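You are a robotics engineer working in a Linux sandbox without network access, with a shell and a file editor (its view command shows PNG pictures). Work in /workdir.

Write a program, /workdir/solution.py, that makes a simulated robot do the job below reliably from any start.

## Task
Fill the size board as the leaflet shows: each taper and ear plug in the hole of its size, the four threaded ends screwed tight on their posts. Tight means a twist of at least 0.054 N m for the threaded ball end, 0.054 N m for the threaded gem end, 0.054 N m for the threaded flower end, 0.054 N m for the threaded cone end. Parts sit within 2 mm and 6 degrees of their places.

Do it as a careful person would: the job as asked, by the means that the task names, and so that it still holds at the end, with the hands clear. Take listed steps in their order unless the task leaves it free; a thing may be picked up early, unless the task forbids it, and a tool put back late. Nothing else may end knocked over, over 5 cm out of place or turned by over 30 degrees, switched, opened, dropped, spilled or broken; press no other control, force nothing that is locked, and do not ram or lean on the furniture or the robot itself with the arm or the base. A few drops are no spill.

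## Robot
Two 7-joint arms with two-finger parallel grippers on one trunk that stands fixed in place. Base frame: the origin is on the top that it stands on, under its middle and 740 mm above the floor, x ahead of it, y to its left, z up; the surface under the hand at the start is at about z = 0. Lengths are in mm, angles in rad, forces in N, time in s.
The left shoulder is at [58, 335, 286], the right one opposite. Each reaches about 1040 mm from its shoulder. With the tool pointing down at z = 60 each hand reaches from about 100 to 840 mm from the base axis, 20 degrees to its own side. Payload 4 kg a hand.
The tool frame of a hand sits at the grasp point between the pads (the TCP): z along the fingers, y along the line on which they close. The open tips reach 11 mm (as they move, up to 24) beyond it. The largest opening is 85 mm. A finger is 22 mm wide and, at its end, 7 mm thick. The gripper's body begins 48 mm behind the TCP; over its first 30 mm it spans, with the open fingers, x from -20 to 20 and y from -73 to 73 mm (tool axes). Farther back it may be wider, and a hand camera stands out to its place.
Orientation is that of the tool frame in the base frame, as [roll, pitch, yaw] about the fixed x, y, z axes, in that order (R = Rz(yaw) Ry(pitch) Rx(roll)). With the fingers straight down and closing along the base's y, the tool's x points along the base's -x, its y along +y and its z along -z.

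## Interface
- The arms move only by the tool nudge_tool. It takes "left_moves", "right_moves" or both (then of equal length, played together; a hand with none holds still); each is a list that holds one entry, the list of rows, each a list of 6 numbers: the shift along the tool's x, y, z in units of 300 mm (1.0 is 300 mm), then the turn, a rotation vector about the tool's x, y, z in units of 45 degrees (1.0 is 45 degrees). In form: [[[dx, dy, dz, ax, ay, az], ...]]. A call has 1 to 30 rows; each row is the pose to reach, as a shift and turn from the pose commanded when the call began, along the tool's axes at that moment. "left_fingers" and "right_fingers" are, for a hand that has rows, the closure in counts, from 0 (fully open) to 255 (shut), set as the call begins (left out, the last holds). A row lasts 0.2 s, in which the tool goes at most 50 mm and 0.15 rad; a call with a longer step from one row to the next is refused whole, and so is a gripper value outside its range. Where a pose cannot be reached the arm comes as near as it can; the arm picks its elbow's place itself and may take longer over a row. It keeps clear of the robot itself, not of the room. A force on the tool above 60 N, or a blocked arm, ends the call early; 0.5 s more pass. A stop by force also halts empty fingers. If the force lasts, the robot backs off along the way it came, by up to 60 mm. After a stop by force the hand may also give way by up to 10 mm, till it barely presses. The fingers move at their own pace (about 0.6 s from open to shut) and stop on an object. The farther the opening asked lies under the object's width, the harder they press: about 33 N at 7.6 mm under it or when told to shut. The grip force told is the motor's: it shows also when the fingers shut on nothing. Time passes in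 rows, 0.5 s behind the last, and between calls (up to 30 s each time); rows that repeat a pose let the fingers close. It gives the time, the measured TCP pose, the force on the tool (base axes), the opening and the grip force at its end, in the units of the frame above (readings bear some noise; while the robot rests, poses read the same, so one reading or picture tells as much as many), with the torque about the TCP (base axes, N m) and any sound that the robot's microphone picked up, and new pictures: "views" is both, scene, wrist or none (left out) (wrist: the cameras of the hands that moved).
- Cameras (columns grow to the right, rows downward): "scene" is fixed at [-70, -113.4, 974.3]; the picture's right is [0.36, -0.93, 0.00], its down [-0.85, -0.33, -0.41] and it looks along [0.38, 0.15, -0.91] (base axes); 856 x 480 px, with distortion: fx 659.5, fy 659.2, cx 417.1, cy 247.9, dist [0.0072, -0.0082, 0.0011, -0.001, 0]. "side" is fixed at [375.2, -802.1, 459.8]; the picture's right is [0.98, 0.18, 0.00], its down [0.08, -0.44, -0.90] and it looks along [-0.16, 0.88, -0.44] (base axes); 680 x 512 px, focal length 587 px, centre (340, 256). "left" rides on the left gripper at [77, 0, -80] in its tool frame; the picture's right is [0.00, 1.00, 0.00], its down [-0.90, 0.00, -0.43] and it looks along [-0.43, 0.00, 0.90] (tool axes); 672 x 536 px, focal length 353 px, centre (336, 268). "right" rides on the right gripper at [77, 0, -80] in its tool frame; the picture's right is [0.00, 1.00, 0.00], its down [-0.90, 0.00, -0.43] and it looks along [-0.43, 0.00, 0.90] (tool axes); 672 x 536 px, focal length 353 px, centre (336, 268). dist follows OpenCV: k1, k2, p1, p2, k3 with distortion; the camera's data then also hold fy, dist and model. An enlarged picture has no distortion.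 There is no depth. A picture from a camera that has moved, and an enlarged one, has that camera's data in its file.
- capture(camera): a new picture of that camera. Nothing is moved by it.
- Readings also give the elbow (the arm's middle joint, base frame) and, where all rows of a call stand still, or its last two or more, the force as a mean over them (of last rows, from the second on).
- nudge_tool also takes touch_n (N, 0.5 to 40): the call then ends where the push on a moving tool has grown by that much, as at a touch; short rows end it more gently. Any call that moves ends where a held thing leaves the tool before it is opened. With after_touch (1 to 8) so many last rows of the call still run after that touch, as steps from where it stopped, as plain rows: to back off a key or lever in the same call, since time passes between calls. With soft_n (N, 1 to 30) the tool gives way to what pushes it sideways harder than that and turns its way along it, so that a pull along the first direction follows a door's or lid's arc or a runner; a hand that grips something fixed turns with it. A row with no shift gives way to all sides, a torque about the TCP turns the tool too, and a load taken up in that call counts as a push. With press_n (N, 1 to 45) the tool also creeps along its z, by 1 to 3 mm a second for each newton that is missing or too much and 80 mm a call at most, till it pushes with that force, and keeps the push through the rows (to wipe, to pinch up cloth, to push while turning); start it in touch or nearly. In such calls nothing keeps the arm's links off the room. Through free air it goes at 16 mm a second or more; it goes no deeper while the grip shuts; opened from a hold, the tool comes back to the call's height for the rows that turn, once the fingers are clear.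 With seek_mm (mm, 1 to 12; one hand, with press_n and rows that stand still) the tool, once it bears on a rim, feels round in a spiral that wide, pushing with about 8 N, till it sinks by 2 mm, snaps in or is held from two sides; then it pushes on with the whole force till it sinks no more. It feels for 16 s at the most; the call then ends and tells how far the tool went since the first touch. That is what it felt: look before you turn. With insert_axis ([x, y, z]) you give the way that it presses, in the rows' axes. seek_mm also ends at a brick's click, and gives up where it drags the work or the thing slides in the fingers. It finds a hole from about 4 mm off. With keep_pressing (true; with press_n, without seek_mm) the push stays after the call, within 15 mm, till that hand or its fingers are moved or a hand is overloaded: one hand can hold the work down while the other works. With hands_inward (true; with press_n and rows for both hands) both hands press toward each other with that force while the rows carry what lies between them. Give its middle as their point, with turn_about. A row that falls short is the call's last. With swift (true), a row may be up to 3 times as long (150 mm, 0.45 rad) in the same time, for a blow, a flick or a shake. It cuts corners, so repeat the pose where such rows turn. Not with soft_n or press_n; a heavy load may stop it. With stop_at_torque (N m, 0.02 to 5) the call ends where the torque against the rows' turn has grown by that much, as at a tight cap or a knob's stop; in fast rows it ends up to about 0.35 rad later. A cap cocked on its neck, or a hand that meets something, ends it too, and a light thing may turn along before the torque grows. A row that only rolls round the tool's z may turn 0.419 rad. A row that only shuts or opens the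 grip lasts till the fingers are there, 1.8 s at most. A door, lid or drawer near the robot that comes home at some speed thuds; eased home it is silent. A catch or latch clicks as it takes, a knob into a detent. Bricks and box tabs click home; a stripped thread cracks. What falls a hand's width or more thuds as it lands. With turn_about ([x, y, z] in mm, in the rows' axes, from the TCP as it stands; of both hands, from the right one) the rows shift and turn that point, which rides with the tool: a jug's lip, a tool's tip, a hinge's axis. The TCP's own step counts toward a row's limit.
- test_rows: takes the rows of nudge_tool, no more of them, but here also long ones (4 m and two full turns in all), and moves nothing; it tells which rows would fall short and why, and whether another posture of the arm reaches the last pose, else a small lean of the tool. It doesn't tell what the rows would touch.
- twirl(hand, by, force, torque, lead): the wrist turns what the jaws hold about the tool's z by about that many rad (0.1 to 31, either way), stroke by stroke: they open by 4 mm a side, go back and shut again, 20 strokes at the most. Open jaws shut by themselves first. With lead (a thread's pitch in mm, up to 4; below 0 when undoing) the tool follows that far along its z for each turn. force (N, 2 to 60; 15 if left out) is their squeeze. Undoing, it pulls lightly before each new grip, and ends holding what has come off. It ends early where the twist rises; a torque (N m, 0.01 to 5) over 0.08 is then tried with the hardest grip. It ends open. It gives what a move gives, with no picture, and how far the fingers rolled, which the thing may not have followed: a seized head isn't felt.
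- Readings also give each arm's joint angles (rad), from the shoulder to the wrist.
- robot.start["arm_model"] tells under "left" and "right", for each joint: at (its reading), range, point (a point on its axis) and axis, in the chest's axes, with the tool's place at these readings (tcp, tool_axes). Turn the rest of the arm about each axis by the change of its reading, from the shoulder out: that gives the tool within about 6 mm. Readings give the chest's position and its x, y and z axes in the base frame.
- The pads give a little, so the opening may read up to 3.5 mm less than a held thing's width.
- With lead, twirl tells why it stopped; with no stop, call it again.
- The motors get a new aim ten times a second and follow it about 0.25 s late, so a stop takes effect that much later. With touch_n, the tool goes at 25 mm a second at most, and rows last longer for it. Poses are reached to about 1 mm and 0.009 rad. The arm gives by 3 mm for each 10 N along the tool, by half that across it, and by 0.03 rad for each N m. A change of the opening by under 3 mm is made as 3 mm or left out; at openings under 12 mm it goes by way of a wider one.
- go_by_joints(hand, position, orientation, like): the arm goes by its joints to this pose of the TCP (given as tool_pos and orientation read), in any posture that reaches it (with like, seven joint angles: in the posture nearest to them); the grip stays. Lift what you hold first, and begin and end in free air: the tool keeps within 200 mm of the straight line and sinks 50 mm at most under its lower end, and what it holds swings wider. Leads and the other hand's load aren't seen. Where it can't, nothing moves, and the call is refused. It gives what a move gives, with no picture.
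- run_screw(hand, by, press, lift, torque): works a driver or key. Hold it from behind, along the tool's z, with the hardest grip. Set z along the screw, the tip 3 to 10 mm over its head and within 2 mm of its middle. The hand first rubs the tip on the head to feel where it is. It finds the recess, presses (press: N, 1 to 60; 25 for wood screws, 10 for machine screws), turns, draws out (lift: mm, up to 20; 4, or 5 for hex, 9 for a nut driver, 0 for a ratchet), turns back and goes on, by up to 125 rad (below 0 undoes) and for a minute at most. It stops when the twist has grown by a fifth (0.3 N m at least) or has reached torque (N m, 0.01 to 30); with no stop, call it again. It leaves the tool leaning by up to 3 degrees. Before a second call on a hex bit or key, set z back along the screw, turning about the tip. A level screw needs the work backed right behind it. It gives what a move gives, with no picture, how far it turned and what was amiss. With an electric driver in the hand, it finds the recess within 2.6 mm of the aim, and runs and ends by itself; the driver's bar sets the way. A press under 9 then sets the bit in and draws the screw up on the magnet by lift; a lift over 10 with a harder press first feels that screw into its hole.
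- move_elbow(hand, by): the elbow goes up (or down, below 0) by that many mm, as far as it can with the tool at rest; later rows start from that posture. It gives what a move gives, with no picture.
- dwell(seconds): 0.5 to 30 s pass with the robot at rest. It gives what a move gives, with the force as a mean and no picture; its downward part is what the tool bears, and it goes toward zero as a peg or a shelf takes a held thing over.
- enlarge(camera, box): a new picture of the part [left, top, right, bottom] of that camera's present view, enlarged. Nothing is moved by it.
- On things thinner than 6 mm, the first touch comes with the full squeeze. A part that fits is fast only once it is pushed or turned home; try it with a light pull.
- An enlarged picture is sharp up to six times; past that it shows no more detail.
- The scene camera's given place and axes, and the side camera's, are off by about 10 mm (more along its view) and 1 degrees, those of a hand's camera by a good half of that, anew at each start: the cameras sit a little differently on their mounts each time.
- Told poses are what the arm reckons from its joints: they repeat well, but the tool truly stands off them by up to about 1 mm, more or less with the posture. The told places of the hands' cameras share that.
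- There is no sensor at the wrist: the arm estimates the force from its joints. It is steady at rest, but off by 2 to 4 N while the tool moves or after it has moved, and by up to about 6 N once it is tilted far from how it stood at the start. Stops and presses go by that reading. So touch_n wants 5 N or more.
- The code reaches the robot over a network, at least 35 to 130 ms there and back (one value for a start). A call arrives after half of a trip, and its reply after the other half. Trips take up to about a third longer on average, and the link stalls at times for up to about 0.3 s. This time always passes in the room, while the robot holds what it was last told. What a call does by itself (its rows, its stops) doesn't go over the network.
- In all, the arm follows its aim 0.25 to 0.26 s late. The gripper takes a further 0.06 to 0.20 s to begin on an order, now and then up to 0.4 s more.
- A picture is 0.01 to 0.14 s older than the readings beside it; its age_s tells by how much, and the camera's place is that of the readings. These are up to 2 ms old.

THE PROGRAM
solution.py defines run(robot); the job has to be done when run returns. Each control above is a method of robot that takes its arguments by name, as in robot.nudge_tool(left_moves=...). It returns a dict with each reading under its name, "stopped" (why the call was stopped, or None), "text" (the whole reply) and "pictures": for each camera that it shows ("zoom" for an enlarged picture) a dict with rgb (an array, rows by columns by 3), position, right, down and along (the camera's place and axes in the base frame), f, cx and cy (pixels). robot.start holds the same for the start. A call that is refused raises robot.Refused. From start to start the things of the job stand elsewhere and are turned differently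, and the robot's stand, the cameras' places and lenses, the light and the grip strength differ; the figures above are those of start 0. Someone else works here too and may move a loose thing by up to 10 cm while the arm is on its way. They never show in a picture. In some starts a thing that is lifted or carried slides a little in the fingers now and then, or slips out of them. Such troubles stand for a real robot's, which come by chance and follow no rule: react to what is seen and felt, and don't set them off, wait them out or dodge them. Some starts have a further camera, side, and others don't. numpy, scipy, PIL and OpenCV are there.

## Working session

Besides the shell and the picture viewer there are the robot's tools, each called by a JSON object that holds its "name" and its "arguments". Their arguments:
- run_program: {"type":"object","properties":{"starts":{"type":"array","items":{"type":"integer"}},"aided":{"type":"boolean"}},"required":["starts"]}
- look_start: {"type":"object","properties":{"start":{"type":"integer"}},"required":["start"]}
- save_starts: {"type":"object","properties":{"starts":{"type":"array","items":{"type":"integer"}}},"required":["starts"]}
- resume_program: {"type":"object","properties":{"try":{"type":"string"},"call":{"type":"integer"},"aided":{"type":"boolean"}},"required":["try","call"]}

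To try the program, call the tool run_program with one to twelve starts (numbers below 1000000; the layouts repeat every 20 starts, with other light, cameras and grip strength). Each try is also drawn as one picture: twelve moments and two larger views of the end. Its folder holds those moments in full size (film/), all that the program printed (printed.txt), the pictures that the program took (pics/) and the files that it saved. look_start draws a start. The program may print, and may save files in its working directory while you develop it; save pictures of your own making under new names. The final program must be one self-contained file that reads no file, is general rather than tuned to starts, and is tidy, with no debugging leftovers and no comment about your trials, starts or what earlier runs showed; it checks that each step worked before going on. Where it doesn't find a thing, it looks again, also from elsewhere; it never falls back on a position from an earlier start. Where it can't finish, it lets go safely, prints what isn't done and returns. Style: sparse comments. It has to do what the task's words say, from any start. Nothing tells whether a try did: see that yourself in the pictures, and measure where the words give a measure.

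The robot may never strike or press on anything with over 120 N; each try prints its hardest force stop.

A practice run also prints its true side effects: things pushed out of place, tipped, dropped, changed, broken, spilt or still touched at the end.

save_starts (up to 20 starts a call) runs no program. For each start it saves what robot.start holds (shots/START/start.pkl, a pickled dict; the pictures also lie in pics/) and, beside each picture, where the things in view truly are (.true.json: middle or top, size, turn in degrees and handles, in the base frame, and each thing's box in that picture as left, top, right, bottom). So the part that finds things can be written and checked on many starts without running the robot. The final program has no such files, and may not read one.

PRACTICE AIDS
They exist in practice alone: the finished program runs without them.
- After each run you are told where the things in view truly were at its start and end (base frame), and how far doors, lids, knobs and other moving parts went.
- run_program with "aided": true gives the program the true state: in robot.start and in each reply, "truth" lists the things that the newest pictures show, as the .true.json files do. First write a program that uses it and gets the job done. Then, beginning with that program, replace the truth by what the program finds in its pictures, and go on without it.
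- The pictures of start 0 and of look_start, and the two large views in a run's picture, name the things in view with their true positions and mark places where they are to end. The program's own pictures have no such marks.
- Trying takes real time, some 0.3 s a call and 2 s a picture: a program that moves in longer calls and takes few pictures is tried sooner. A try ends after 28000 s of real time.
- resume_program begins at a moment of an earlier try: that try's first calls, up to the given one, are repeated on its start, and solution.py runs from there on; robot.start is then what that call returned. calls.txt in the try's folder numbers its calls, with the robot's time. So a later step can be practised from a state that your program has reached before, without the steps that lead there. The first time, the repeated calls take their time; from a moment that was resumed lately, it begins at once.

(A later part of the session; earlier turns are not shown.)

```bash
cd /workdir; cat src/90_job.py; cat debug_tail.py; cat build.sh
```

```text
# ---------------------------------------------------------------- the job

TWIST = 0.11  # N m; the ends count as tight from 0.054
LEAD = 0.7
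ENTRY = {"taper": 8, "plug": 4, "end": 2.5}  # how far past the rim a foot has to get to count as in


def aligned(axis, goal):
    """The least turn that brings one direction to another."""
    return from_rotvec(unit(np.cross(axis, goal)) * angle_between(axis, goal))


def shows_at_seat(view, part, room):
    """Whether the part is seen at its seat, and about as well as anywhere near it."""
    seat = room.seat(part)
    sight = PartSight(view, part, seat.apply(part.middle))
    there, near = (sight.search(seat, room.floor(seat.p), reach)[0] for reach in (1.5, 8))
    print("  check", part.name, round(there, 2), round(near, 2)) #D
    dump("seat", view, part, room.board) #D
    return there > max(CREDIBLE, near - 0.15)


class Transfer:
    """One part's way in one hand, from the approach to the release."""

    def __init__(self, scout, part):
        self.scout, self.room, self.part = scout, scout.room, part
        self.plan = Planner(self.room, scout.arms, part).plan()
        self.arm, self.grasp = self.plan.pick.arm, self.plan.grasp
        self.held = self.width = None  # the part in the tool's frame; the opening when it was gripped
        print("  plan", self.arm.hand, self.grasp.goal, "angle", round(angle_between(-self.grasp.hold.axis, EZ) / DEG), "pitch", round(self.grasp.pitch / DEG), "open", round(self.plan.opening), "cost", round(self.plan.cost, 1), self.plan.put.pose.p.round()) #D

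    def run(self):
        try:
            seated = self.room.at_seat(self.part) and self.grasp.goal == "board"
            self.grip()
            if not seated:
                self.lift()
            if self.grasp.goal != "board":
                return self.put_down(self.plan.put)
            if not seated:
                self.insert()
            self.push_home()
        except Setback:
            self.give_up()
            raise

    @property
    def foot(self):
        return (self.arm.pose @ self.held).p

    def holding(self):
        least = 4 if self.grasp.goal == "aside" else 2 * self.part.pieces[0][-1, 1] - 3.5
        return least < self.arm.width < self.grasp.width + 2.5

    def slide(self, pose, **options):
        stopped = self.arm.slide(pose, **options)
        if stopped:
            raise Setback(stopped)

    def aim_at_part(self):
        """Looks at the part from where the approach begins, and gives that pose anew."""
        part = self.part
        sight = PartSight(self.arm.look(part.centre, part.height + 55), part, part.centre)
        match = sight.match(part.pose, part.floor, 8)
        score, pose, _ = fit_part([sight], match.pose, part.floor, [5, 5, 0.02, 0.05, 0.05, 2])
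        print("  near", round(score, 2), (pose.p - part.pose.p).round(1)) #D
        if score < CREDIBLE or norm(pose.p - part.pose.p) > 6:
            dump("near", sight.view, part, part.pose) #D
            raise Setback(f"the {part.name} isn't where it was")
        start = self.plan.pick.pose.shifted(pose.apply(part.middle) - part.centre)
        if part.lies:
            start = pose @ part.pose.inverse() @ self.plan.pick.pose
        part.pose = pose
        return start

    def grip(self):
        arm, part = self.arm, self.part
        part.tries += 1
        part.failures.append((self.grasp.goal, self.plan.pick.pose.R))
        arm.fingers(self.plan.opening)
        self.scout.go(self.plan.pick)
        start = self.aim_at_part()
        goal = start.shifted(self.grasp.back * start.axis)
        self.slide(start.shifted(5 * start.axis))
        arm.slide(goal, touch_n=10)
        if norm(arm.pose.p - goal.p) < 2.5:
            arm.fingers(max(self.grasp.width - 22, 0))
        print("  grip", arm.width, round(self.grasp.width, 1), (arm.pose.p - goal.p).round(1)) #D
        if not self.holding():
            arm.fingers(self.plan.opening)
            arm.slide(start)
            raise Setback(f"the fingers didn't get hold of the {part.name}")
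        self.held, self.width, part.pose = arm.pose.inverse() @ part.pose, arm.width, None
        if self.grasp.goal != "aside":
            self.held = self.centred(self.held)
        spheres = part.spheres()
        arm.load = np.c_[self.held.apply(spheres[:, :3]), spheres[:, 3] + 2]

    def centred(self, held):
        """The nearest pose in the tool's frame that lies square between the fingers."""
        frame = aligned(held.axis, unit(held.axis * [1, 0, 1])) @ held.R
        return Pose(held.apply(self.part.middle) * [1, 0, 1] - frame @ self.part.middle, frame)

    def lift(self):
        arm = self.arm
        self.slide(arm.aim.shifted((max(self.part.floor - self.foot[2], 0) + 4) * EZ))
        self.slide(arm.aim.shifted(-30 * arm.aim.axis))
        self.measure_held()
        self.part.failures.clear()

    def measure_held(self):
        """Sees how the part sits in the fingers. Gives how far it has moved in them."""
        arm, part, before = self.arm, self.part, self.held
        if not self.holding():
            raise Setback(f"the {part.name} slipped out")
        if self.grasp.goal == "aside":
            return 0.0
        pose = arm.pose @ self.centred(before)
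        centre = pose.apply(part.middle)
        view = arm.look(centre, part.height + 45)
        sight = PartSight(view, part, centre, held=True)
        slid = (arm.pose.inverse() @ sight.match(pose, -FAR, 7, arm.pose.axis).pose)
        fits = [fit_part([sight], guess, -FAR, [2, 0.1, 0.1, 0.3, 3, 0.3], arm.pose.R)
                for guess in (pose, arm.pose @ self.centred(slid))]
        score, fitted, _ = fits[int(fits[1].score > fits[0].score + 0.05)]
        new = arm.pose.inverse() @ fitted #D
        print("  held", [round(float(f.score), 2) for f in fits], (new.p - self.held.p).round(1), (to_rotvec(new.R @ self.held.R.T) / DEG).round(1), "w", arm.width) #D
        if score < 0.5 or norm(new.p - self.held.p) > 2: dump("held", view, part, pose) #D
        if score > CREDIBLE:
            self.held = arm.pose.inverse() @ fitted
        return norm(self.held.p - before.p)

    def placed(self, foot, axis=EZ):
        """The tool's pose that brings the held part's foot there, with this axis."""
        frame = aligned(self.arm.aim.R @ self.held.axis, axis) @ self.arm.aim.R
        return Pose(foot - frame @ self.held.p, frame)

    def lower(self, goal):
        """Moves toward the goal till something is felt."""
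        self.arm.slide(goal, step=2.0, touch_n=6)

    def release(self, back):
        arm = self.arm
        arm.fingers(release_width(self.grasp))
        self.held, arm.load = None, arm.load[:0]
        self.slide(arm.aim.shifted(-back * arm.aim.axis))

    def put_down(self, put):
        arm, part = self.arm, self.part
        self.scout.go(put)
        self.measure_held()
        planned = put.pose.shifted(-30 * EZ) @ self.grasp.hold.inverse()
        self.slide(self.placed(planned.p + 6 * EZ, planned.axis), touch_n=12)
        self.lower(arm.aim.shifted(-11 * EZ))
        print("  down", (self.foot - planned.p).round(1), arm.read("contact_force")) #D
        arm.slide(arm.pose.shifted(0.7 * EZ))
        heading = np.arctan2(planned.axis[1], planned.axis[0])
        tilt = 0 if self.grasp.goal == "standing" else abs(self.grasp.pitch)
        part.pose, part.floor = part.resting(planned.apply(part.middle) * [1, 1, 0], tilt, heading), 0
        self.release(self.grasp.back)

    def over_seat(self, height):
        return self.placed(self.room.board.apply(np.r_[self.part.seat[:2], height]))

    def sight_board(self, slack):
        return self.scout.sight_board(self.arm.look(), slack, self.part.solids(self.arm.pose @ self.held))

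    def check_hold(self, moved=0.0):
        """Gives up if the part is seen to have moved in the fingers, or if their opening tells so."""
        if not self.holding():
            raise Setback(f"the {self.part.name} slipped out")
        if moved > 2.5 or abs(self.arm.width - self.width) > 1.3 + 2 * self.part.ragged:
            raise Setback(f"the {self.part.name} slid in the fingers")

    def insert(self):
        arm, part = self.arm, self.part
        self.check_hold()
        self.scout.go(self.plan.put)
        if not self.sight_board(15):
            self.scout.find_board(arm)
            self.scout.go(Planner(self.room, [arm], part).put(arm, self.grasp))
            if not self.sight_board(15):
                raise Setback("the board isn't found")
        self.check_hold(self.measure_held())
        self.slide(self.over_seat(HOVER - 5))
        self.slide(self.over_seat(part.rim + 12), touch_n=12)
        self.sight_board(3)
        self.check_hold(self.measure_held())
        self.slide(self.over_seat(part.rim + 4), touch_n=12)
        self.lower(self.over_seat(part.seat[2] - 2))
        print("  touch", (self.foot - self.room.seat(part).p).round(1), arm.read("contact_force")) #D
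        self.check_hold()

    def push_home(self):
        arm, part, seat = self.arm, self.part, self.room.seat(self.part)
        inside = part.rim - ENTRY[part.family]
        arm.press(8, rows=6)
        print("  press", (self.foot - seat.p).round(1), arm.read("contact_force")) #D
        if self.foot[2] > inside:
            arm.press(8, seek_mm=3)
            print("  seek", (self.foot - seat.p).round(1), self.scout.rig.reading["stopped"]) #D
        self.check_hold()
        if self.foot[2] > inside or norm((self.foot - seat.p)[:2]) > 4:
            raise Setback(f"the {part.name} doesn't go in")
        part.pose, part.floor = seat, float(self.room.floor(seat.p))
        threaded = part.family == "end" and self.screw() > 4 * np.pi
        self.release(self.grasp.back)
        self.scout.sight_board(arm.look(), 4)
        if not (threaded or shows_at_seat(arm.look(part.centre, part.height + 55), part, self.room)):
            raise Setback(f"the {part.name} doesn't sit right")
        part.pose, part.done = self.room.seat(part), True

    def screw(self):
        """Turns the end till two tries in a row stop at the twist. Gives how far it has turned."""
        arm, self.held, tight, turned = self.arm, None, 0, 0.0
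        for _ in range(7):
            reply = self.scout.rig.call("twirl", hand=arm.hand, by=25, force=18, torque=TWIST, lead=LEAD)
            arm.aim, turned = arm.pose, turned + reply["fingers rolled"]
            print("  twirl", reply["fingers rolled"], reply["strokes"], (arm.pose.p - self.room.seat(self.part).p).round(1), reply["stopped"]) #D
            tight = tight + 1 if any(word in (reply["stopped"] or "") for word in ("twist", "too hard")) else 0
            if tight == 2:
                return turned
            if reply["stopped"] and not tight:
                break
        self.release(self.grasp.back)
        raise Setback(f"the {self.part.name} doesn't get tight")

    def give_up(self):
        """Leaves the part on the table, if it is still in the hand, and the hand in free air."""
        arm, part = self.arm, self.part
        if self.held is None:
            return
        below = self.foot * [1, 1, 0]
        arm.slide(arm.pose.shifted(max(HOVER - self.foot[2], 0) * EZ))
        if self.holding():
            self.grasp = self.grasp._replace(goal="standing" if self.grasp.goal == "board" else self.grasp.goal)
            with contextlib.suppress(Setback):
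                return self.put_down(Planner(self.room, self.scout.arms, part).put(arm, self.grasp))
        if self.held is not None and self.holding():
            self.lower(arm.pose.shifted(-self.foot[2] * EZ))
        if part.pose is None:
            part.pose = part.resting(below, 0, 0)
        self.release(10)


class Job(Scout):
    def prepare(self):
        for step in (self.find_room, *(functools.partial(self.calibrate, arm) for arm in self.arms), self.survey):
            for attempt in range(4):
                try:
                    step()
                    break
                except Setback as error:
                    if attempt == 3:
                        raise
                    print(f"Looking again: {error}.")

    def fit(self, part):
        """Tries to get one part to its seat. Gives what stood in the way, if it didn't."""
        setbacks = []
        for _ in range(20):
            print("PART", part.name, round(self.rig.reading["clock"])) #D
            try:
                if part.pose is not None and self.inspect(part):
                    Transfer(self, part).run()
                else:
                    self.survey()
                    raise Setback("it isn't found" if part.pose is None else "it was elsewhere")
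            except Setback as error:
                print(f"Setback with the {part.name}: {error}.")
                setbacks.append(str(error))
            if part.done:
                return None
            if setbacks and setbacks.count(setbacks[-1]) > (1 if part.pose is None else 4):
                break
        return setbacks[-1] if setbacks else "it doesn't come to stand"

    def check(self):
        """Looks over the board; a taper or plug that shows at its seat in no view counts as not done."""
        doubtful, room = [part for part in self.room.parts if part.done and part.family != "end"], self.room
        for bearing in (0, 45, -45, 180):
            if doubtful:
                view = self.show(room.board.apply([0, 0, 30]), 300, slant=30, bearing=bearing).look(room.board.p, 300)
                self.sight_board(view, 6)
                doubtful = [part for part in doubtful if not shows_at_seat(view, part, room)]
        for part in doubtful:
            part.done = False


def run(robot):
    job, reasons = Job(robot), {}
    try:
        job.prepare()
        for _ in range(3):
            reasons = {part: job.fit(part) for part in job.room.pending()}
            job.check()
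            if not job.room.pending():
                break
    except Setback as error:
        print(f"Stopped: {error}.")
    for arm in job.arms:
        with contextlib.suppress(Setback):
            job.park(arm)
    for part in job.room.pending():
        print(f"Not done: the {part.name} ({reasons.get(part) or 'not seen at its place'}).")
import sys, builtins, time, gzip, pickle, os, traceback
sys.path.insert(0, "/workdir")
import lib
def _print(*a, file=None, **k):
    if file is not None: return builtins.print(*a, file=file, **k)
    for name in ("log.txt", "trace.txt"):
        with open(name, "a") as f: builtins.print(*a, file=f, **k)
    if not str(a[0]).startswith((" ", "calib", "PART")): builtins.print(*a, **k)
n = [0]
def dump(tag, *objects):
    n[0] += 1
    with gzip.open(f"dump_{n[0]:03d}_{tag}.pkl", "wb", compresslevel=1) as f: pickle.dump(objects, f)
    _print("  dump", n[0], tag)
lib.print, lib.dump = _print, dump
def run(robot):
    t = time.time(); c = time.process_time()
    try: lib.run(robot)
    except Exception: _print("CRASH", traceback.format_exc()[-900:])
    _print("END real", round(time.time() - t), "cpu", round(time.process_time() - c))

if os.path.exists("/workdir/DROP"):
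    import numpy as np
    _insert, _dropped, _rng = lib.Transfer.insert, set(), [None]
    _lift = lib.Transfer.lift
    def lift(self):
        self.origin = self.foot.copy(); _lift(self)
    def insert(self):
        if _rng[0] is None: _rng[0] = np.random.default_rng(int(abs(self.origin[0] * 1000)))
        rng, arm = _rng[0], self.arm
        if self.part.name in _dropped or rng.random() > float(open("/workdir/DROP").read()): return _insert(self)
        _dropped.add(self.part.name)
        if rng.random() < 0.7: self.scout.go(self.plan.put)
        else: arm.slide(arm.aim.shifted(max(100 - self.foot[2], 0) * lib.EZ))
        way = lib.unit(rng.normal(0, 1, 3) * [1, 1, 0])
        arm.slide(arm.aim.shifted(-way * rng.uniform(0, 40) + 10 * lib.EZ))
        _print("DROP", self.part.name, self.foot.round())
        shift = arm.aim.R.T @ way * 45 / 300
        arm.nudge([np.r_[shift * k / 3, 0, 0, 0] for k in (1, 2, 3)], **{arm.hand + "_fingers": 90}); arm.aim = arm.pose
        arm.fingers(0)
        raise lib.Setback("dropped for practice")
    lib.Transfer.insert, lib.Transfer.lift = insert, lift
#!/bin/bash
cd /workdir
python3 - "$1" <<'PY'
import glob,sys
t='\n\n'.join(open(f).read().strip('\n')+'\n' for f in sorted(glob.glob('src/*.py')))
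open('lib.py','w').write(t)
if sys.argv[1]=='final': open('solution.py','w').write(''.join(l for l in t.splitlines(True) if not l.rstrip().endswith('#D')))
if sys.argv[1]=='debug': open('solution.py','w').write(open('debug_tail.py').read())
PY
python3 -c "import ast;ast.parse(open('/workdir/lib.py').read())" && wc -l lib.py
```

```bash
cd /workdir; ls runs/024_start1160 runs/024_start1160/pics | head -50; cat runs/024_start1160/printed.txt | head -30; cat tmp/replay.py; head -60 runs/024_start1001/trace.txt
```

```text
runs/024_start1160:
calls.txt
film
film.png
log.txt
pics
printed.txt
solution.py
trace.txt

runs/024_start1160/pics:
000_left.json
000_left.png
000_right.json
000_right.png
000_scene.json
000_scene.png
000_side.json
000_side.png
005_left.json
005_left.png
006_right.json
006_right.png
011_left.json
011_left.png
012_right.json
012_right.png
017_left.json
017_left.png
018_right.json
018_right.png
023_left.json
023_left.png
024_right.json
024_right.png
Looking again: the board isn't found.
Looking again: the board isn't found.
Looking again: the board isn't found.
Stopped: the board isn't found.
Not done: the 12 mm taper (not seen at its place).
Not done: the 14 mm taper (not seen at its place).
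Not done: the 16 mm taper (not seen at its place).
Not done: the 18 mm taper (not seen at its place).
Not done: the 20 mm taper (not seen at its place).
Not done: the 12 mm ear plug (not seen at its place).
Not done: the 14 mm ear plug (not seen at its place).
Not done: the 16 mm ear plug (not seen at its place).
Not done: the 18 mm ear plug (not seen at its place).
Not done: the 20 mm ear plug (not seen at its place).
Not done: the threaded ball end (not seen at its place).
Not done: the threaded gem end (not seen at its place).
Not done: the threaded flower end (not seen at its place).
Not done: the threaded cone end (not seen at its place).
END real 24 cpu 9
"""Views rebuilt from a run's pictures; cameras and room from its dumps."""
import sys,glob,json,gzip,pickle,re; sys.path.insert(0,'/workdir')
from data import *
import lib
lib.dump=lambda *a: None
def undump(d,n): return pickle.load(gzip.open(glob.glob(f'{d}/dump_{n:03d}_*')[0]))
def cameras(d):
    cams={}; R=readings(d)
    for f in sorted(glob.glob(d+'/dump_*')):
        o=pickle.load(gzip.open(f))[0]
        for v in (o if isinstance(o,list) else [o]): cams[min(R,key=lambda r:norm(r[2].p-v.tool.p))[1]]=v.camera
        if len(cams)==2: break
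    return cams
def readings(d):
    out=[]; hand={}
    for l in open(d+'/log.txt'):
        m=re.match(r'([\d.]+) (\w+) (left|right) \{.*?\} \[(.*?)\] \[(.*?)\] F .* w ([\d.]+)',l)
        if m: out.append((float(m[1]),m[3],Pose(np.array(m[4].split(','),float),Rotation.from_euler('xyz',np.array(m[5].split(','),float)).as_matrix()),float(m[6])))
    return out
def views(d,t0,t1,cams):
    calls=[l.split() for l in open(d+'/calls.txt')]; R=readings(d)
    ts=[float(c[1]) for c in calls if c[3] in('capture','enlarge')]
    fs=sorted(glob.glob(d+'/pics/*.png'),key=lambda f:int(f.split('/')[-1].split('_')[0]))[-len(ts):]
    V=[]
    for f,t in zip(fs,ts):
        if not t0<=t<=t1: continue
        J=json.load(open(f[:-3]+'json')); _,hand,tool,w=[r for r in R if r[0]<=t+0.05 and ('zoom' in f or r[1] in f[-10:])][-1]
        v=View.__new__(View); v.tool=tool; v.file=f; v.hand=hand
        v.camera=cams[hand] if isinstance(cams,dict) else min(cams,key=lambda c:norm((tool@c.told).R[:,2]-J['along']))
        v.rgb=cv2.imread(f)[...,::-1].copy(); v.f=J['f']; v.centre=np.array([J['cx'],J['cy']])-0.5; v.size=np.array(v.rgb.shape[1::-1])
        v.level=float(np.percentile(v.rgb.max(-1),70))/255
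        v.shown=~v.covered(MAST+[cylinder([58,s*335,0],[58,s*335,330],48) for s in (1,-1)]+finger_solids(tool,w)); V.append(v)
    return V
def json_views(d):
    """All views of a run without a log: tool poses from the told cameras; calibrated from the run's own pictures."""
    fs=sorted(glob.glob(d+'/pics/*.png'),key=lambda f:int(f.split('/')[-1].split('_')[0]))
    told=Pose(np.array([77.,0,-80]),Rotation.from_matrix(np.array([[0,1,0],[-.9,0,-.43],[-.43,0,.9]]).T).as_matrix())
    cams={}
    for h in HANDS:
        c=cams[h]=Camera.__new__(Camera); c.told=c.mount=told; c.wood=c.white=None
    V={}
    for f in fs:
        n,kind=f.split('/')[-1][:-4].split('_')
        if n=='000': continue
        J=json.load(open(f[:-3]+'json')); v=View.__new__(View); v.file=f; v.camera=cams.get(kind)
        v.tool=Pose(np.array(J['position']),Rotation.from_matrix(np.array([J['right'],J['down'],J['along']]).T).as_matrix())@told.inverse()
        v.f=J['f']; v.centre=np.array([J['cx'],J['cy']])-0.5; V[int(n)]=v
    def ready(v,camera=None,w=85):
        v=copy.copy(v); v.camera=camera or v.camera
        v.rgb=cv2.imread(v.file)[...,::-1].copy(); v.size=np.array(v.rgb.shape[1::-1]); v.level=float(np.percentile(v.rgb.max(-1),70))/255
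        v.shown=~v.covered(MAST+[cylinder([58,s*335,0],[58,s*335,330],48) for s in (1,-1)]+finger_solids(v.tool,w)); return v
    first=[ready(v) for v in list(V.values())[:12]]
    for v in first[:2]: v.learn_wood()
    room=Room.__new__(Room); room.parts=leaflet_parts(); room.ground=0; room.board=room.rack=room.pad=None
    room.map_walls(first[:2]); room.map_board(first[:2])
    for W in (first[2:7],first[7:12]):
        S=[BoardSight(v,room.pending(),[]) for v in W]; room.board,q=fit_board(S,room.board,18,[W[0].camera]); W[0].camera.white=np.median(np.vstack([s.white(room.board) for s in S]),0)
    return V,ready,cams,room
calibration 0.78 [-59.8  21.9   3.7] [313.7 -73.8   0. ]
calibration 0.14 [10.6 12.  -5.6] [311.7 -89.4   0. ]
Looking again: the views of the board disagree.
calibration 0.98 [ 1.5 -2.6 -5.6] [303.8 -80.7   0. ]
PART 12 mm taper 297
  dump 1 inspect
REFUSED it found no way there; nothing moved
REFUSED it found no way there; nothing moved
REFUSED it found no way there; nothing moved
REFUSED it found no way there; nothing moved
REFUSED it found no way there; nothing moved
REFUSED it found no way there; nothing moved
Setback with the 12 mm taper: it was elsewhere.
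PART 12 mm taper 613
  dump 2 inspect
REFUSED it found no way there; nothing moved
Setback with the 12 mm taper: it isn't found.
PART 12 mm taper 951
Setback with the 12 mm taper: it isn't found.
PART 14 mm taper 1213
Setback with the 14 mm taper: it isn't found.
PART 14 mm taper 1482
Setback with the 14 mm taper: it was elsewhere.
PART 14 mm taper 1769
  dump 3 inspect
REFUSED it found no way there; nothing moved
REFUSED it found no way there; nothing moved
REFUSED it found no way there; nothing moved
REFUSED it found no way there; nothing moved
REFUSED it found no way there; nothing moved
Setback with the 14 mm taper: it isn't found.
PART 16 mm taper 2099
Setback with the 16 mm taper: it isn't found.
PART 16 mm taper 2393
Setback with the 16 mm taper: it isn't found.
PART 18 mm taper 2656
REFUSED it found no way there; nothing moved
Setback with the 18 mm taper: it was elsewhere.
PART 18 mm taper 2977
  dump 4 inspect
Setback with the 18 mm taper: it isn't found.
PART 18 mm taper 3293
REFUSED it found no way there; nothing moved
REFUSED it found no way there; nothing moved
REFUSED it found no way there; nothing moved
REFUSED it found no way there; nothing moved
Setback with the 18 mm taper: it isn't found.
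PART 20 mm taper 3592
Setback with the 20 mm taper: it was elsewhere.
PART 20 mm taper 3884
  dump 5 inspect
Setback with the 20 mm taper: it isn't found.
PART 20 mm taper 4150
REFUSED it found no way there; nothing moved
Setback with the 20 mm taper: it isn't found.
PART 12 mm ear plug 4466
  seen 2 0.73 [ 197.1 -275.3    6.5] 86 0
  plan left lying angle 86 pitch 86 open 28 cost 26.8 [370. 130.  57.]
  near 0.27 [0.4 9.6 0. ]
  dump 6 near
```

```bash
cd /workdir; cat mont.py | head -30; cat data.py; python3 - <<'E'
import cv2,numpy as np,glob
d='runs/024_start1160/pics/'
ims=[cv2.imread(d+f) for f in ('005_left.png','006_right.png','023_left.png','024_right.png')]
cv2.imwrite('tmp/o.png',np.vstack([np.hstack(ims[:2]),np.hstack(ims[2:])]))
fs=sorted(glob.glob('runs/024_start1001/pics/*.png'),key=lambda f:int(f.split('/')[-1].split('_')[0]))
fs=[f for f in fs if '000_' not in f][:12]; print(fs)
ims=[cv2.resize(cv2.imread(f),None,fx=.6,fy=.6) for f in fs]
cv2.imwrite('tmp/o2.png',np.vstack([np.hstack(ims[i:i+4]) for i in (0,4,8)]))
E
```

```text
#!/usr/bin/env python3
"""mont.py out cols scale files..."""
import sys,cv2,numpy as np,os
out,cols,sc=sys.argv[1],int(sys.argv[2]),float(sys.argv[3])
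ims=[]
for f in sys.argv[4:]:
    im=cv2.imread(f); im=cv2.resize(im,None,fx=sc,fy=sc,interpolation=cv2.INTER_AREA if sc<1 else cv2.INTER_CUBIC)
    cv2.putText(im,os.path.basename(f)[:-4],(3,14),0,0.45,(0,0,255),1); ims.append(im)
h=max(i.shape[0] for i in ims); w=max(i.shape[1] for i in ims)
rows=-(-len(ims)//cols)
M=np.zeros((rows*h,cols*w,3),np.uint8)
for k,i in enumerate(ims): M[k//cols*h:k//cols*h+i.shape[0],k%cols*w:k%cols*w+i.shape[1]]=i
cv2.imwrite(out,M)
import sys,pickle,glob,time; sys.path.insert(0,'/workdir')
from lib import *
np.set_printoptions(precision=2,suppress=True,linewidth=170)
DIRS={int(d.split('start')[1]):d for d in glob.glob('/workdir/runs/010_start*')+glob.glob('/workdir/runs/011_start*')}
def load(s):
    D=pickle.load(open(DIRS[s]+'/data.pkl','rb'))
    for k in ('first','cal','survey','close'):
        for v in D[k]: v.rgb=cv2.imdecode(v.rgb,1)
    D['room'].parts=leaflet_parts()
    return D
def sh(p): return None if p is None else (p.p[:2].round(1).tolist(),round(float(np.degrees(np.arctan2(p.R[1,0],p.R[0,0]))),1))
def name_of(t):
    if 'stretch' in t['name']: return '%d mm taper'%t['size'][0]
    if 'plug' in t['name']: return '%d mm ear plug'%(t['size'][0]-2)
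    return t['name']
def sheet(ims,cols,out='/workdir/tmp/m.png'):
    h=max(i.shape[0] for i in ims); w=max(i.shape[1] for i in ims); rows=-(-len(ims)//cols)
    M=np.zeros((rows*h,cols*w,3),np.uint8)
    for k,i in enumerate(ims): M[k//cols*h:k//cols*h+i.shape[0],k%cols*w:k%cols*w+i.shape[1]]=i
    cv2.imwrite(out,M[...,::-1])
def recal(D):
    room=D['room']; S=[BoardSight(v,room.pending(),[]) for v in D['cal']]
    room.board,q=fit_board(S,room.board,5,[D['cal'][0].camera,D['cal'][-1].camera]); return D
_load=load
def load(s):
    import os
    f=f'/workdir/tmp/cal_{s}.pkl'; D=_load(s); cams=[D['cal'][0].camera,D['cal'][-1].camera]
    if not os.path.exists(f):
        assert 0; recal(D); pickle.dump((D['room'].board,[c.mount for c in cams]),open(f,'wb'))
    D['room'].board,m=pickle.load(open(f,'rb'))
    for c,k in zip(cams,m): c.mount=k
    for k in ('first','cal','survey','close'):
        for v in D[k]: v.shown=~v.covered(v.body+finger_solids(v.tool,v.width)); v.level=float(np.percentile(v.rgb.max(-1),70))/255
    for c in cams: c.white=np.median(np.vstack([BoardSight(v,[],[]).white(D['room'].board) for v in D['cal'] if v.camera is c]),0)
    return D
def crop(v,c,mm=40,px=130):
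    u=v.project(np.array(c,float)); k=px/(mm*v.scale(np.array(c,float)))
    return cv2.warpAffine(v.rgb,np.array([[k,0,px/2-k*u[0]],[0,k,px/2-k*u[1]]]),(px,px),flags=cv2.INTER_LINEAR),k,u

def draw(v,c,part,sg,mm,px=132,txt=''):
    im,k,u=crop(v,c,mm,px)
    if sg:
        P=PartSight(v,part,sg.pose.apply(part.middle)).outline(sg.pose,sg.floor)[0]
        for p in np.rint((v.project(sg.pose.apply(P))-u)*k+px/2).astype(int):
            if 0<=p.min() and p.max()<px: im[p[1],p[0]]=(0,255,255)
    cv2.putText(im,txt,(1,10),0,0.36,(255,255,255),1); return im
['runs/024_start1001/pics/005_left.png', 'runs/024_start1001/pics/006_right.png', 'runs/024_start1001/pics/012_left.png', 'runs/024_start1001/pics/016_left.png', 'runs/024_start1001/pics/020_left.png', 'runs/024_start1001/pics/023_left.png', 'runs/024_start1001/pics/027_left.png', 'runs/024_start1001/pics/034_right.png', 'runs/024_start1001/pics/038_right.png', 'runs/024_start1001/pics/042_right.png', 'runs/024_start1001/pics/046_right.png', 'runs/024_start1001/pics/050_right.png']
```

View /workdir/tmp/o.png

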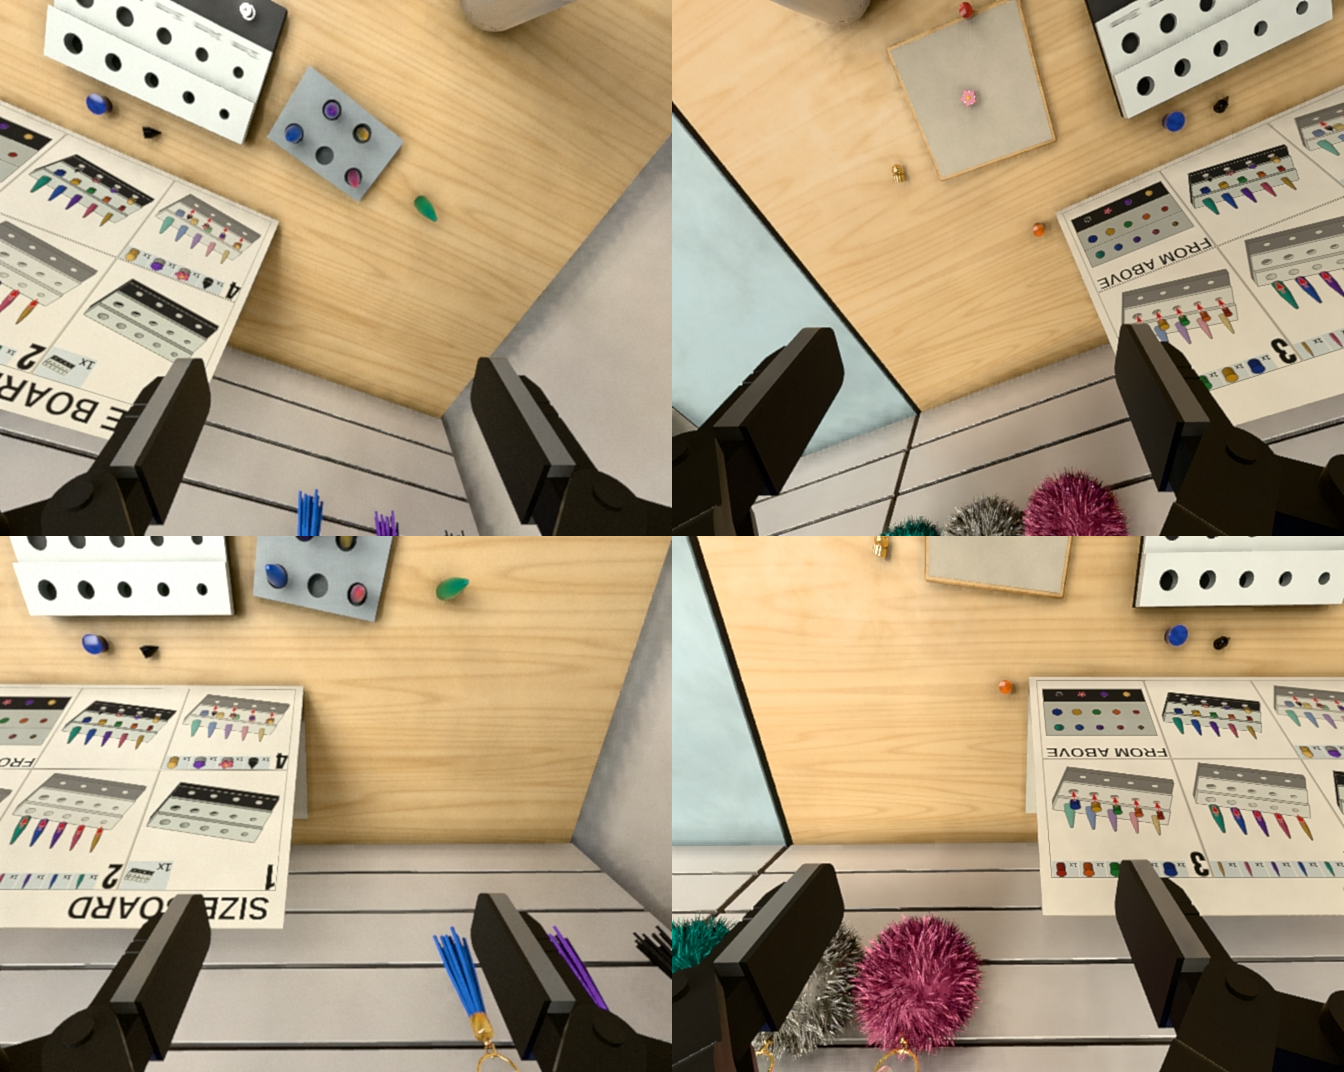

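View /workdir/tmp/o2.png

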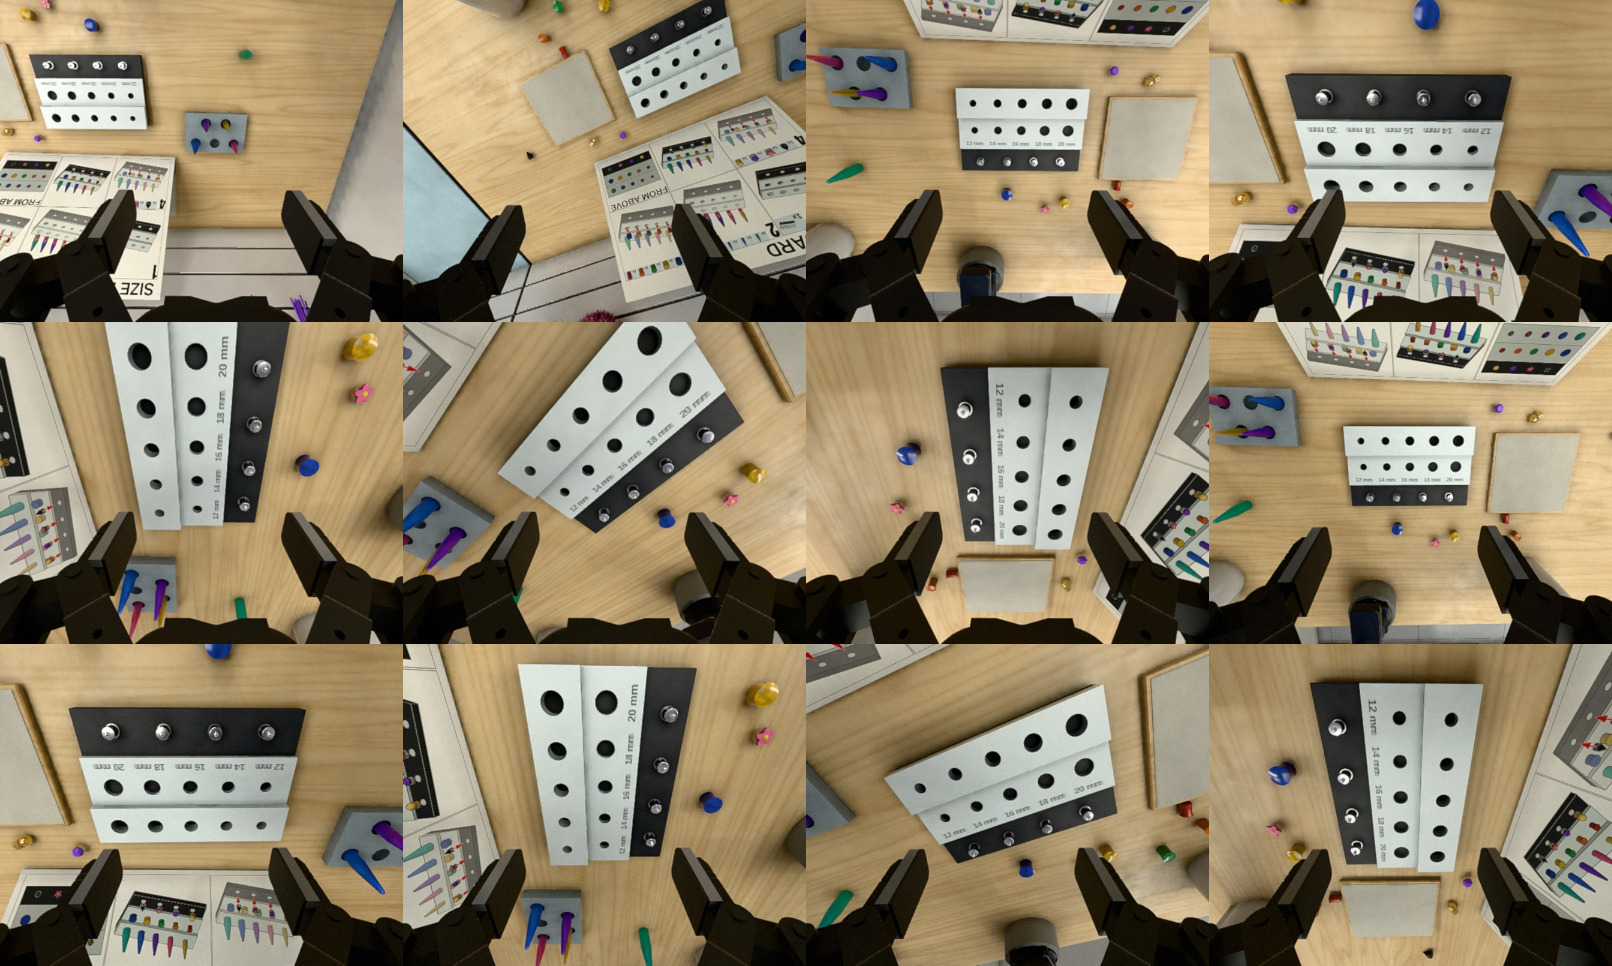

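```bash
cd /workdir; head -50 runs/024_start1001/log.txt | cut -c1-170; cat runs/024_start1001/pics/000_left.json; cat runs/024_start1001/pics/000_right.json; cat runs/024_start1160/pics/000_left.json; head -12 runs/024_start1160/log.txt | cut -c1-170
```

```text
2.2 go_by_joints left {} [309.9, 160.2, 399.8] [-3.139, 0.002, 3.141] F [0.4, 0.3, -1.1] w 85.1 
4.9 go_by_joints right {} [310.4, -249.9, 400.1] [-3.14, 0.0, 2.71] F [1.1, -0.2, -1.6] w 85.1 
5.9 dwell right {'seconds': 0.5} [310.5, -249.8, 400.1] [-3.14, 0.0, 2.705] F [1.2, 0.0, -1.7] w 85.1 
23.8 go_by_joints right {} [310.2, -499.8, 400.1] [3.14, 0.004, -3.138] F [-0.8, 0.3, -0.7] w 85.1 
35.2 go_by_joints left {} [303.6, -61.9, 300.9] [-3.136, -0.172, 0.002] F [0.0, 0.6, -0.1] w 85.1 
36.2 dwell left {'seconds': 0.5} [303.6, -61.8, 301.3] [-3.138, -0.172, 0.002] F [0.0, 0.6, -0.1] w 85.1 
46.0 go_by_joints left {} [277.2, -63.5, 153.8] [3.141, 0.086, -3.14] F [0.2, 0.4, -0.5] w 85.1 
47.1 dwell left {'seconds': 0.5} [277.1, -63.5, 153.7] [3.141, 0.086, -3.14] F [0.3, 0.5, -0.5] w 85.1 
52.2 go_by_joints left {} [298.6, -83.1, 153.6] [-3.138, 0.089, -1.571] F [0.5, -0.1, -0.3] w 85.1 
53.2 dwell left {'seconds': 0.5} [298.7, -83.1, 153.8] [-3.138, 0.089, -1.571] F [0.5, -0.1, -0.4] w 85.1 
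56.0 go_by_joints left {} [313.3, -76.0, 153.4] [3.142, 0.083, -0.789] F [-0.2, 0.1, -0.9] w 85.1 
57.1 dwell left {'seconds': 0.5} [313.1, -76.1, 153.5] [-3.141, 0.084, -0.791] F [-0.3, 0.1, -0.9] w 85.1 
64.5 go_by_joints left {} [296.5, -41.7, 154.2] [3.136, 0.086, 1.567] F [0.0, -0.2, -0.4] w 85.1 
65.5 dwell left {'seconds': 0.5} [296.5, -41.8, 154.0] [3.138, 0.086, 1.565] F [0.0, -0.2, -0.4] w 85.1 
calibration 0.78 [-59.8  21.9   3.7] [313.7 -73.8   0. ]
81.8 go_by_joints left {} [310.1, 379.7, 399.9] [-3.142, 0.004, -2.702] F [1.3, -0.1, 0.0] w 85.1 
84.8 go_by_joints right {} [395.5, -302.3, 349.5] [-3.08, -0.058, -1.579] F [-0.4, -1.1, -0.3] w 85.1 
87.8 go_by_joints right {} [319.1, -73.3, 300.9] [3.14, -0.177, 0.0] F [0.3, -0.3, -0.7] w 85.1 
89.0 dwell right {'seconds': 0.5} [319.4, -73.6, 301.0] [3.142, -0.176, -0.002] F [0.3, -0.3, -0.6] w 85.1 
98.8 go_by_joints right {} [293.5, -74.3, 153.7] [3.138, 0.086, 3.14] F [-0.5, 0.8, -0.3] w 85.1 
99.9 dwell right {'seconds': 0.5} [293.5, -74.3, 153.7] [3.138, 0.086, 3.14] F [-0.5, 0.9, -0.4] w 85.1 
113.2 go_by_joints right {} [314.6, -94.5, 153.5] [3.138, 0.084, -1.567] F [0.2, 0.5, 0.8] w 85.1 
114.3 dwell right {'seconds': 0.5} [314.5, -94.5, 153.6] [3.138, 0.084, -1.567] F [0.2, 0.5, 0.8] w 85.1 
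118.5 go_by_joints right {} [332.4, -81.7, 153.7] [-3.14, 0.086, -0.391] F [-0.3, 0.6, -0.4] w 85.1 
119.6 dwell right {'seconds': 0.5} [332.4, -81.7, 153.8] [-3.138, 0.084, -0.391] F [-0.3, 0.7, -0.4] w 85.1 
125.2 go_by_joints right {} [313.8, -53.6, 153.2] [3.141, 0.084, 1.573] F [0.0, 0.0, 0.0] w 85.1 
126.2 dwell right {'seconds': 0.5} [313.7, -53.6, 153.1] [3.141, 0.084, 1.573] F [-0.1, 0.0, 0.1] w 85.1 
calibration 0.14 [10.6 12.  -5.6] [311.7 -89.4   0. ]
Looking again: the views of the board disagree.
133.8 go_by_joints right {} [306.0, -74.3, 301.2] [-3.14, -0.171, 0.0] F [0.3, 0.6, -0.6] w 85.1 
134.9 dwell right {'seconds': 0.5} [306.0, -74.2, 301.0] [3.141, -0.171, 0.0] F [0.2, 0.6, -0.6] w 85.1 
144.7 go_by_joints right {} [279.5, -75.1, 154.2] [3.138, 0.091, 3.136] F [-0.6, 0.0, 0.6] w 85.1 
145.7 dwell right {'seconds': 0.5} [279.5, -75.0, 154.2] [3.138, 0.091, 3.136] F [-0.5, 0.0, 0.5] w 85.1 
159.0 go_by_joints right {} [300.3, -95.2, 153.6] [3.14, 0.085, -1.566] F [-0.5, 1.1, 0.6] w 85.1 
160.0 dwell right {'seconds': 0.5} [300.3, -95.2, 153.6] [3.14, 0.086, -1.575] F [-0.4, 1.1, 0.3] w 85.1 
163.2 go_by_joints right {} [314.9, -89.7, 153.7] [-3.14, 0.085, -0.789] F [0.1, -0.2, 0.9] w 85.1 
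164.3 dwell right {'seconds': 0.5} [314.8, -89.7, 153.8] [-3.14, 0.085, -0.789] F [0.1, -0.2, 1.0] w 85.1 
170.9 go_by_joints right {} [299.0, -54.1, 153.3] [3.138, 0.091, 1.567] F [0.2, -0.6, -0.5] w 85.1 
171.9 dwell right {'seconds': 0.5} [299.0, -54.1, 153.2] [3.14, 0.091, 1.565] F [0.3, -0.6, -0.6] w 85.1 
calibration 0.98 [ 1.5 -2.6 -5.6] [303.8 -80.7   0. ]
177.7 go_by_joints right {} [412.9, -286.9, 277.0] [3.089, -0.007, -0.801] F [-0.5, 1.4, 0.6] w 85.1 
182.9 go_by_joints right {} [310.1, -499.9, 400.0] [-3.14, -0.003, -3.139] F [-0.2, 1.1, -0.2] w 85.1 
184.9 go_by_joints left {} [239.3, 341.6, 197.0] [2.702, -0.174, -1.963] F [0.2, 0.5, -0.4] w 85.1 
186.0 dwell left {'seconds': 0.5} [239.5, 341.4, 197.0] [2.703, -0.174, -1.963] F [0.2, 0.4, -0.8] w 85.1 
197.4 go_by_joints left {} [363.8, 382.4, 223.7] [-3.139, -0.174, 1.569] F [-0.5, 0.2, -1.1] w 85.1 
198.4 dwell left {'seconds': 0.5} [363.7, 382.4, 223.7] [-3.139, -0.174, 1.569] F [-0.6, 0.2, -1.1] w 85.1 
206.8 go_by_joints left {} [396.3, 149.1, 217.1] [-3.14, 0.089, -1.567] F [-0.2, 1.3, -0.9] w 85.1 
207.9 dwell left {'seconds': 0.5} [396.3, 149.2, 217.1] [-3.14, 0.089, -1.567] F [-0.2, 1.3, -0.9] w 85.1 
216.2 go_by_joints left {} [218.3, 259.7, 203.2] [-2.704, 0.093, 1.572] F [0.8, 0.2, 0.4] w 85.1 
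217.3 dwell left {'seconds': 0.5} [218.3, 259.8, 203.2] [-2.702, 0.091, 1.571] F [0.8, 0.1, 0.4] w 85.1 
{"position": [370.6, 104.1, 328.2], "right": [0.0009, 1.0, -0.0], "down": [0.9022, -0.0007, 0.4311], "along": [0.4311, -0.0004, -0.9022], "f": 352.7, "cx": 336.0, "cy": 268.0, "age_s": 0.077}{"position": [407.8, -243.3, 321.6], "right": [0.0016, 1.0, 0.0007], "down": [0.9026, -0.0017, 0.4305], "along": [0.4305, -0.0001, -0.9026], "f": 352.7, "cx": 336.0, "cy": 268.0, "age_s": 0.09}{"position": [420.7, 219.2, 353.5], "right": [0.0009, 1.0, -0.0002], "down": [0.9013, -0.0007, 0.4332], "along": [0.4332, -0.0005, -0.9013], "f": 352.7, "cx": 336.0, "cy": 268.0, "age_s": 0.094}2.6 go_by_joints left {} [310.1, 250.6, 399.9] [3.138, -0.004, -2.707] F [-0.4, 0.0, -0.9] w 85.3 
4.7 go_by_joints right {} [309.7, -250.1, 400.1] [3.14, 0.002, 2.703] F [2.2, 0.4, -0.5] w 85.3 
5.8 dwell right {'seconds': 0.5} [310.1, -250.0, 400.1] [3.14, 0.002, 2.705] F [2.4, 0.2, -0.3] w 85.3 
Looking again: the board isn't found.
10.6 go_by_joints left {} [349.9, 250.1, 400.4] [3.142, 0.002, -2.707] F [0.4, 0.5, -1.7] w 85.3 
12.9 go_by_joints right {} [349.7, -249.7, 400.0] [-3.14, -0.002, 2.707] F [-2.5, -0.9, -0.2] w 85.3 
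14.1 dwell right {'seconds': 0.5} [349.7, -249.8, 400.0] [-3.14, -0.002, 2.707] F [-2.8, -0.8, -0.3] w 85.3 
Looking again: the board isn't found.
18.9 go_by_joints left {} [390.2, 250.2, 400.3] [3.142, -0.004, 3.142] F [1.5, -0.4, -0.9] w 85.3 
21.4 go_by_joints right {} [390.8, -250.0, 399.6] [3.14, -0.004, -3.14] F [-1.7, 0.7, 0.2] w 85.3 
22.5 dwell right {'seconds': 0.5} [390.4, -250.0, 399.8] [3.14, -0.004, -3.14] F [-2.5, 1.1, 0.1] w 85.3 
Looking again: the board isn't found.
```

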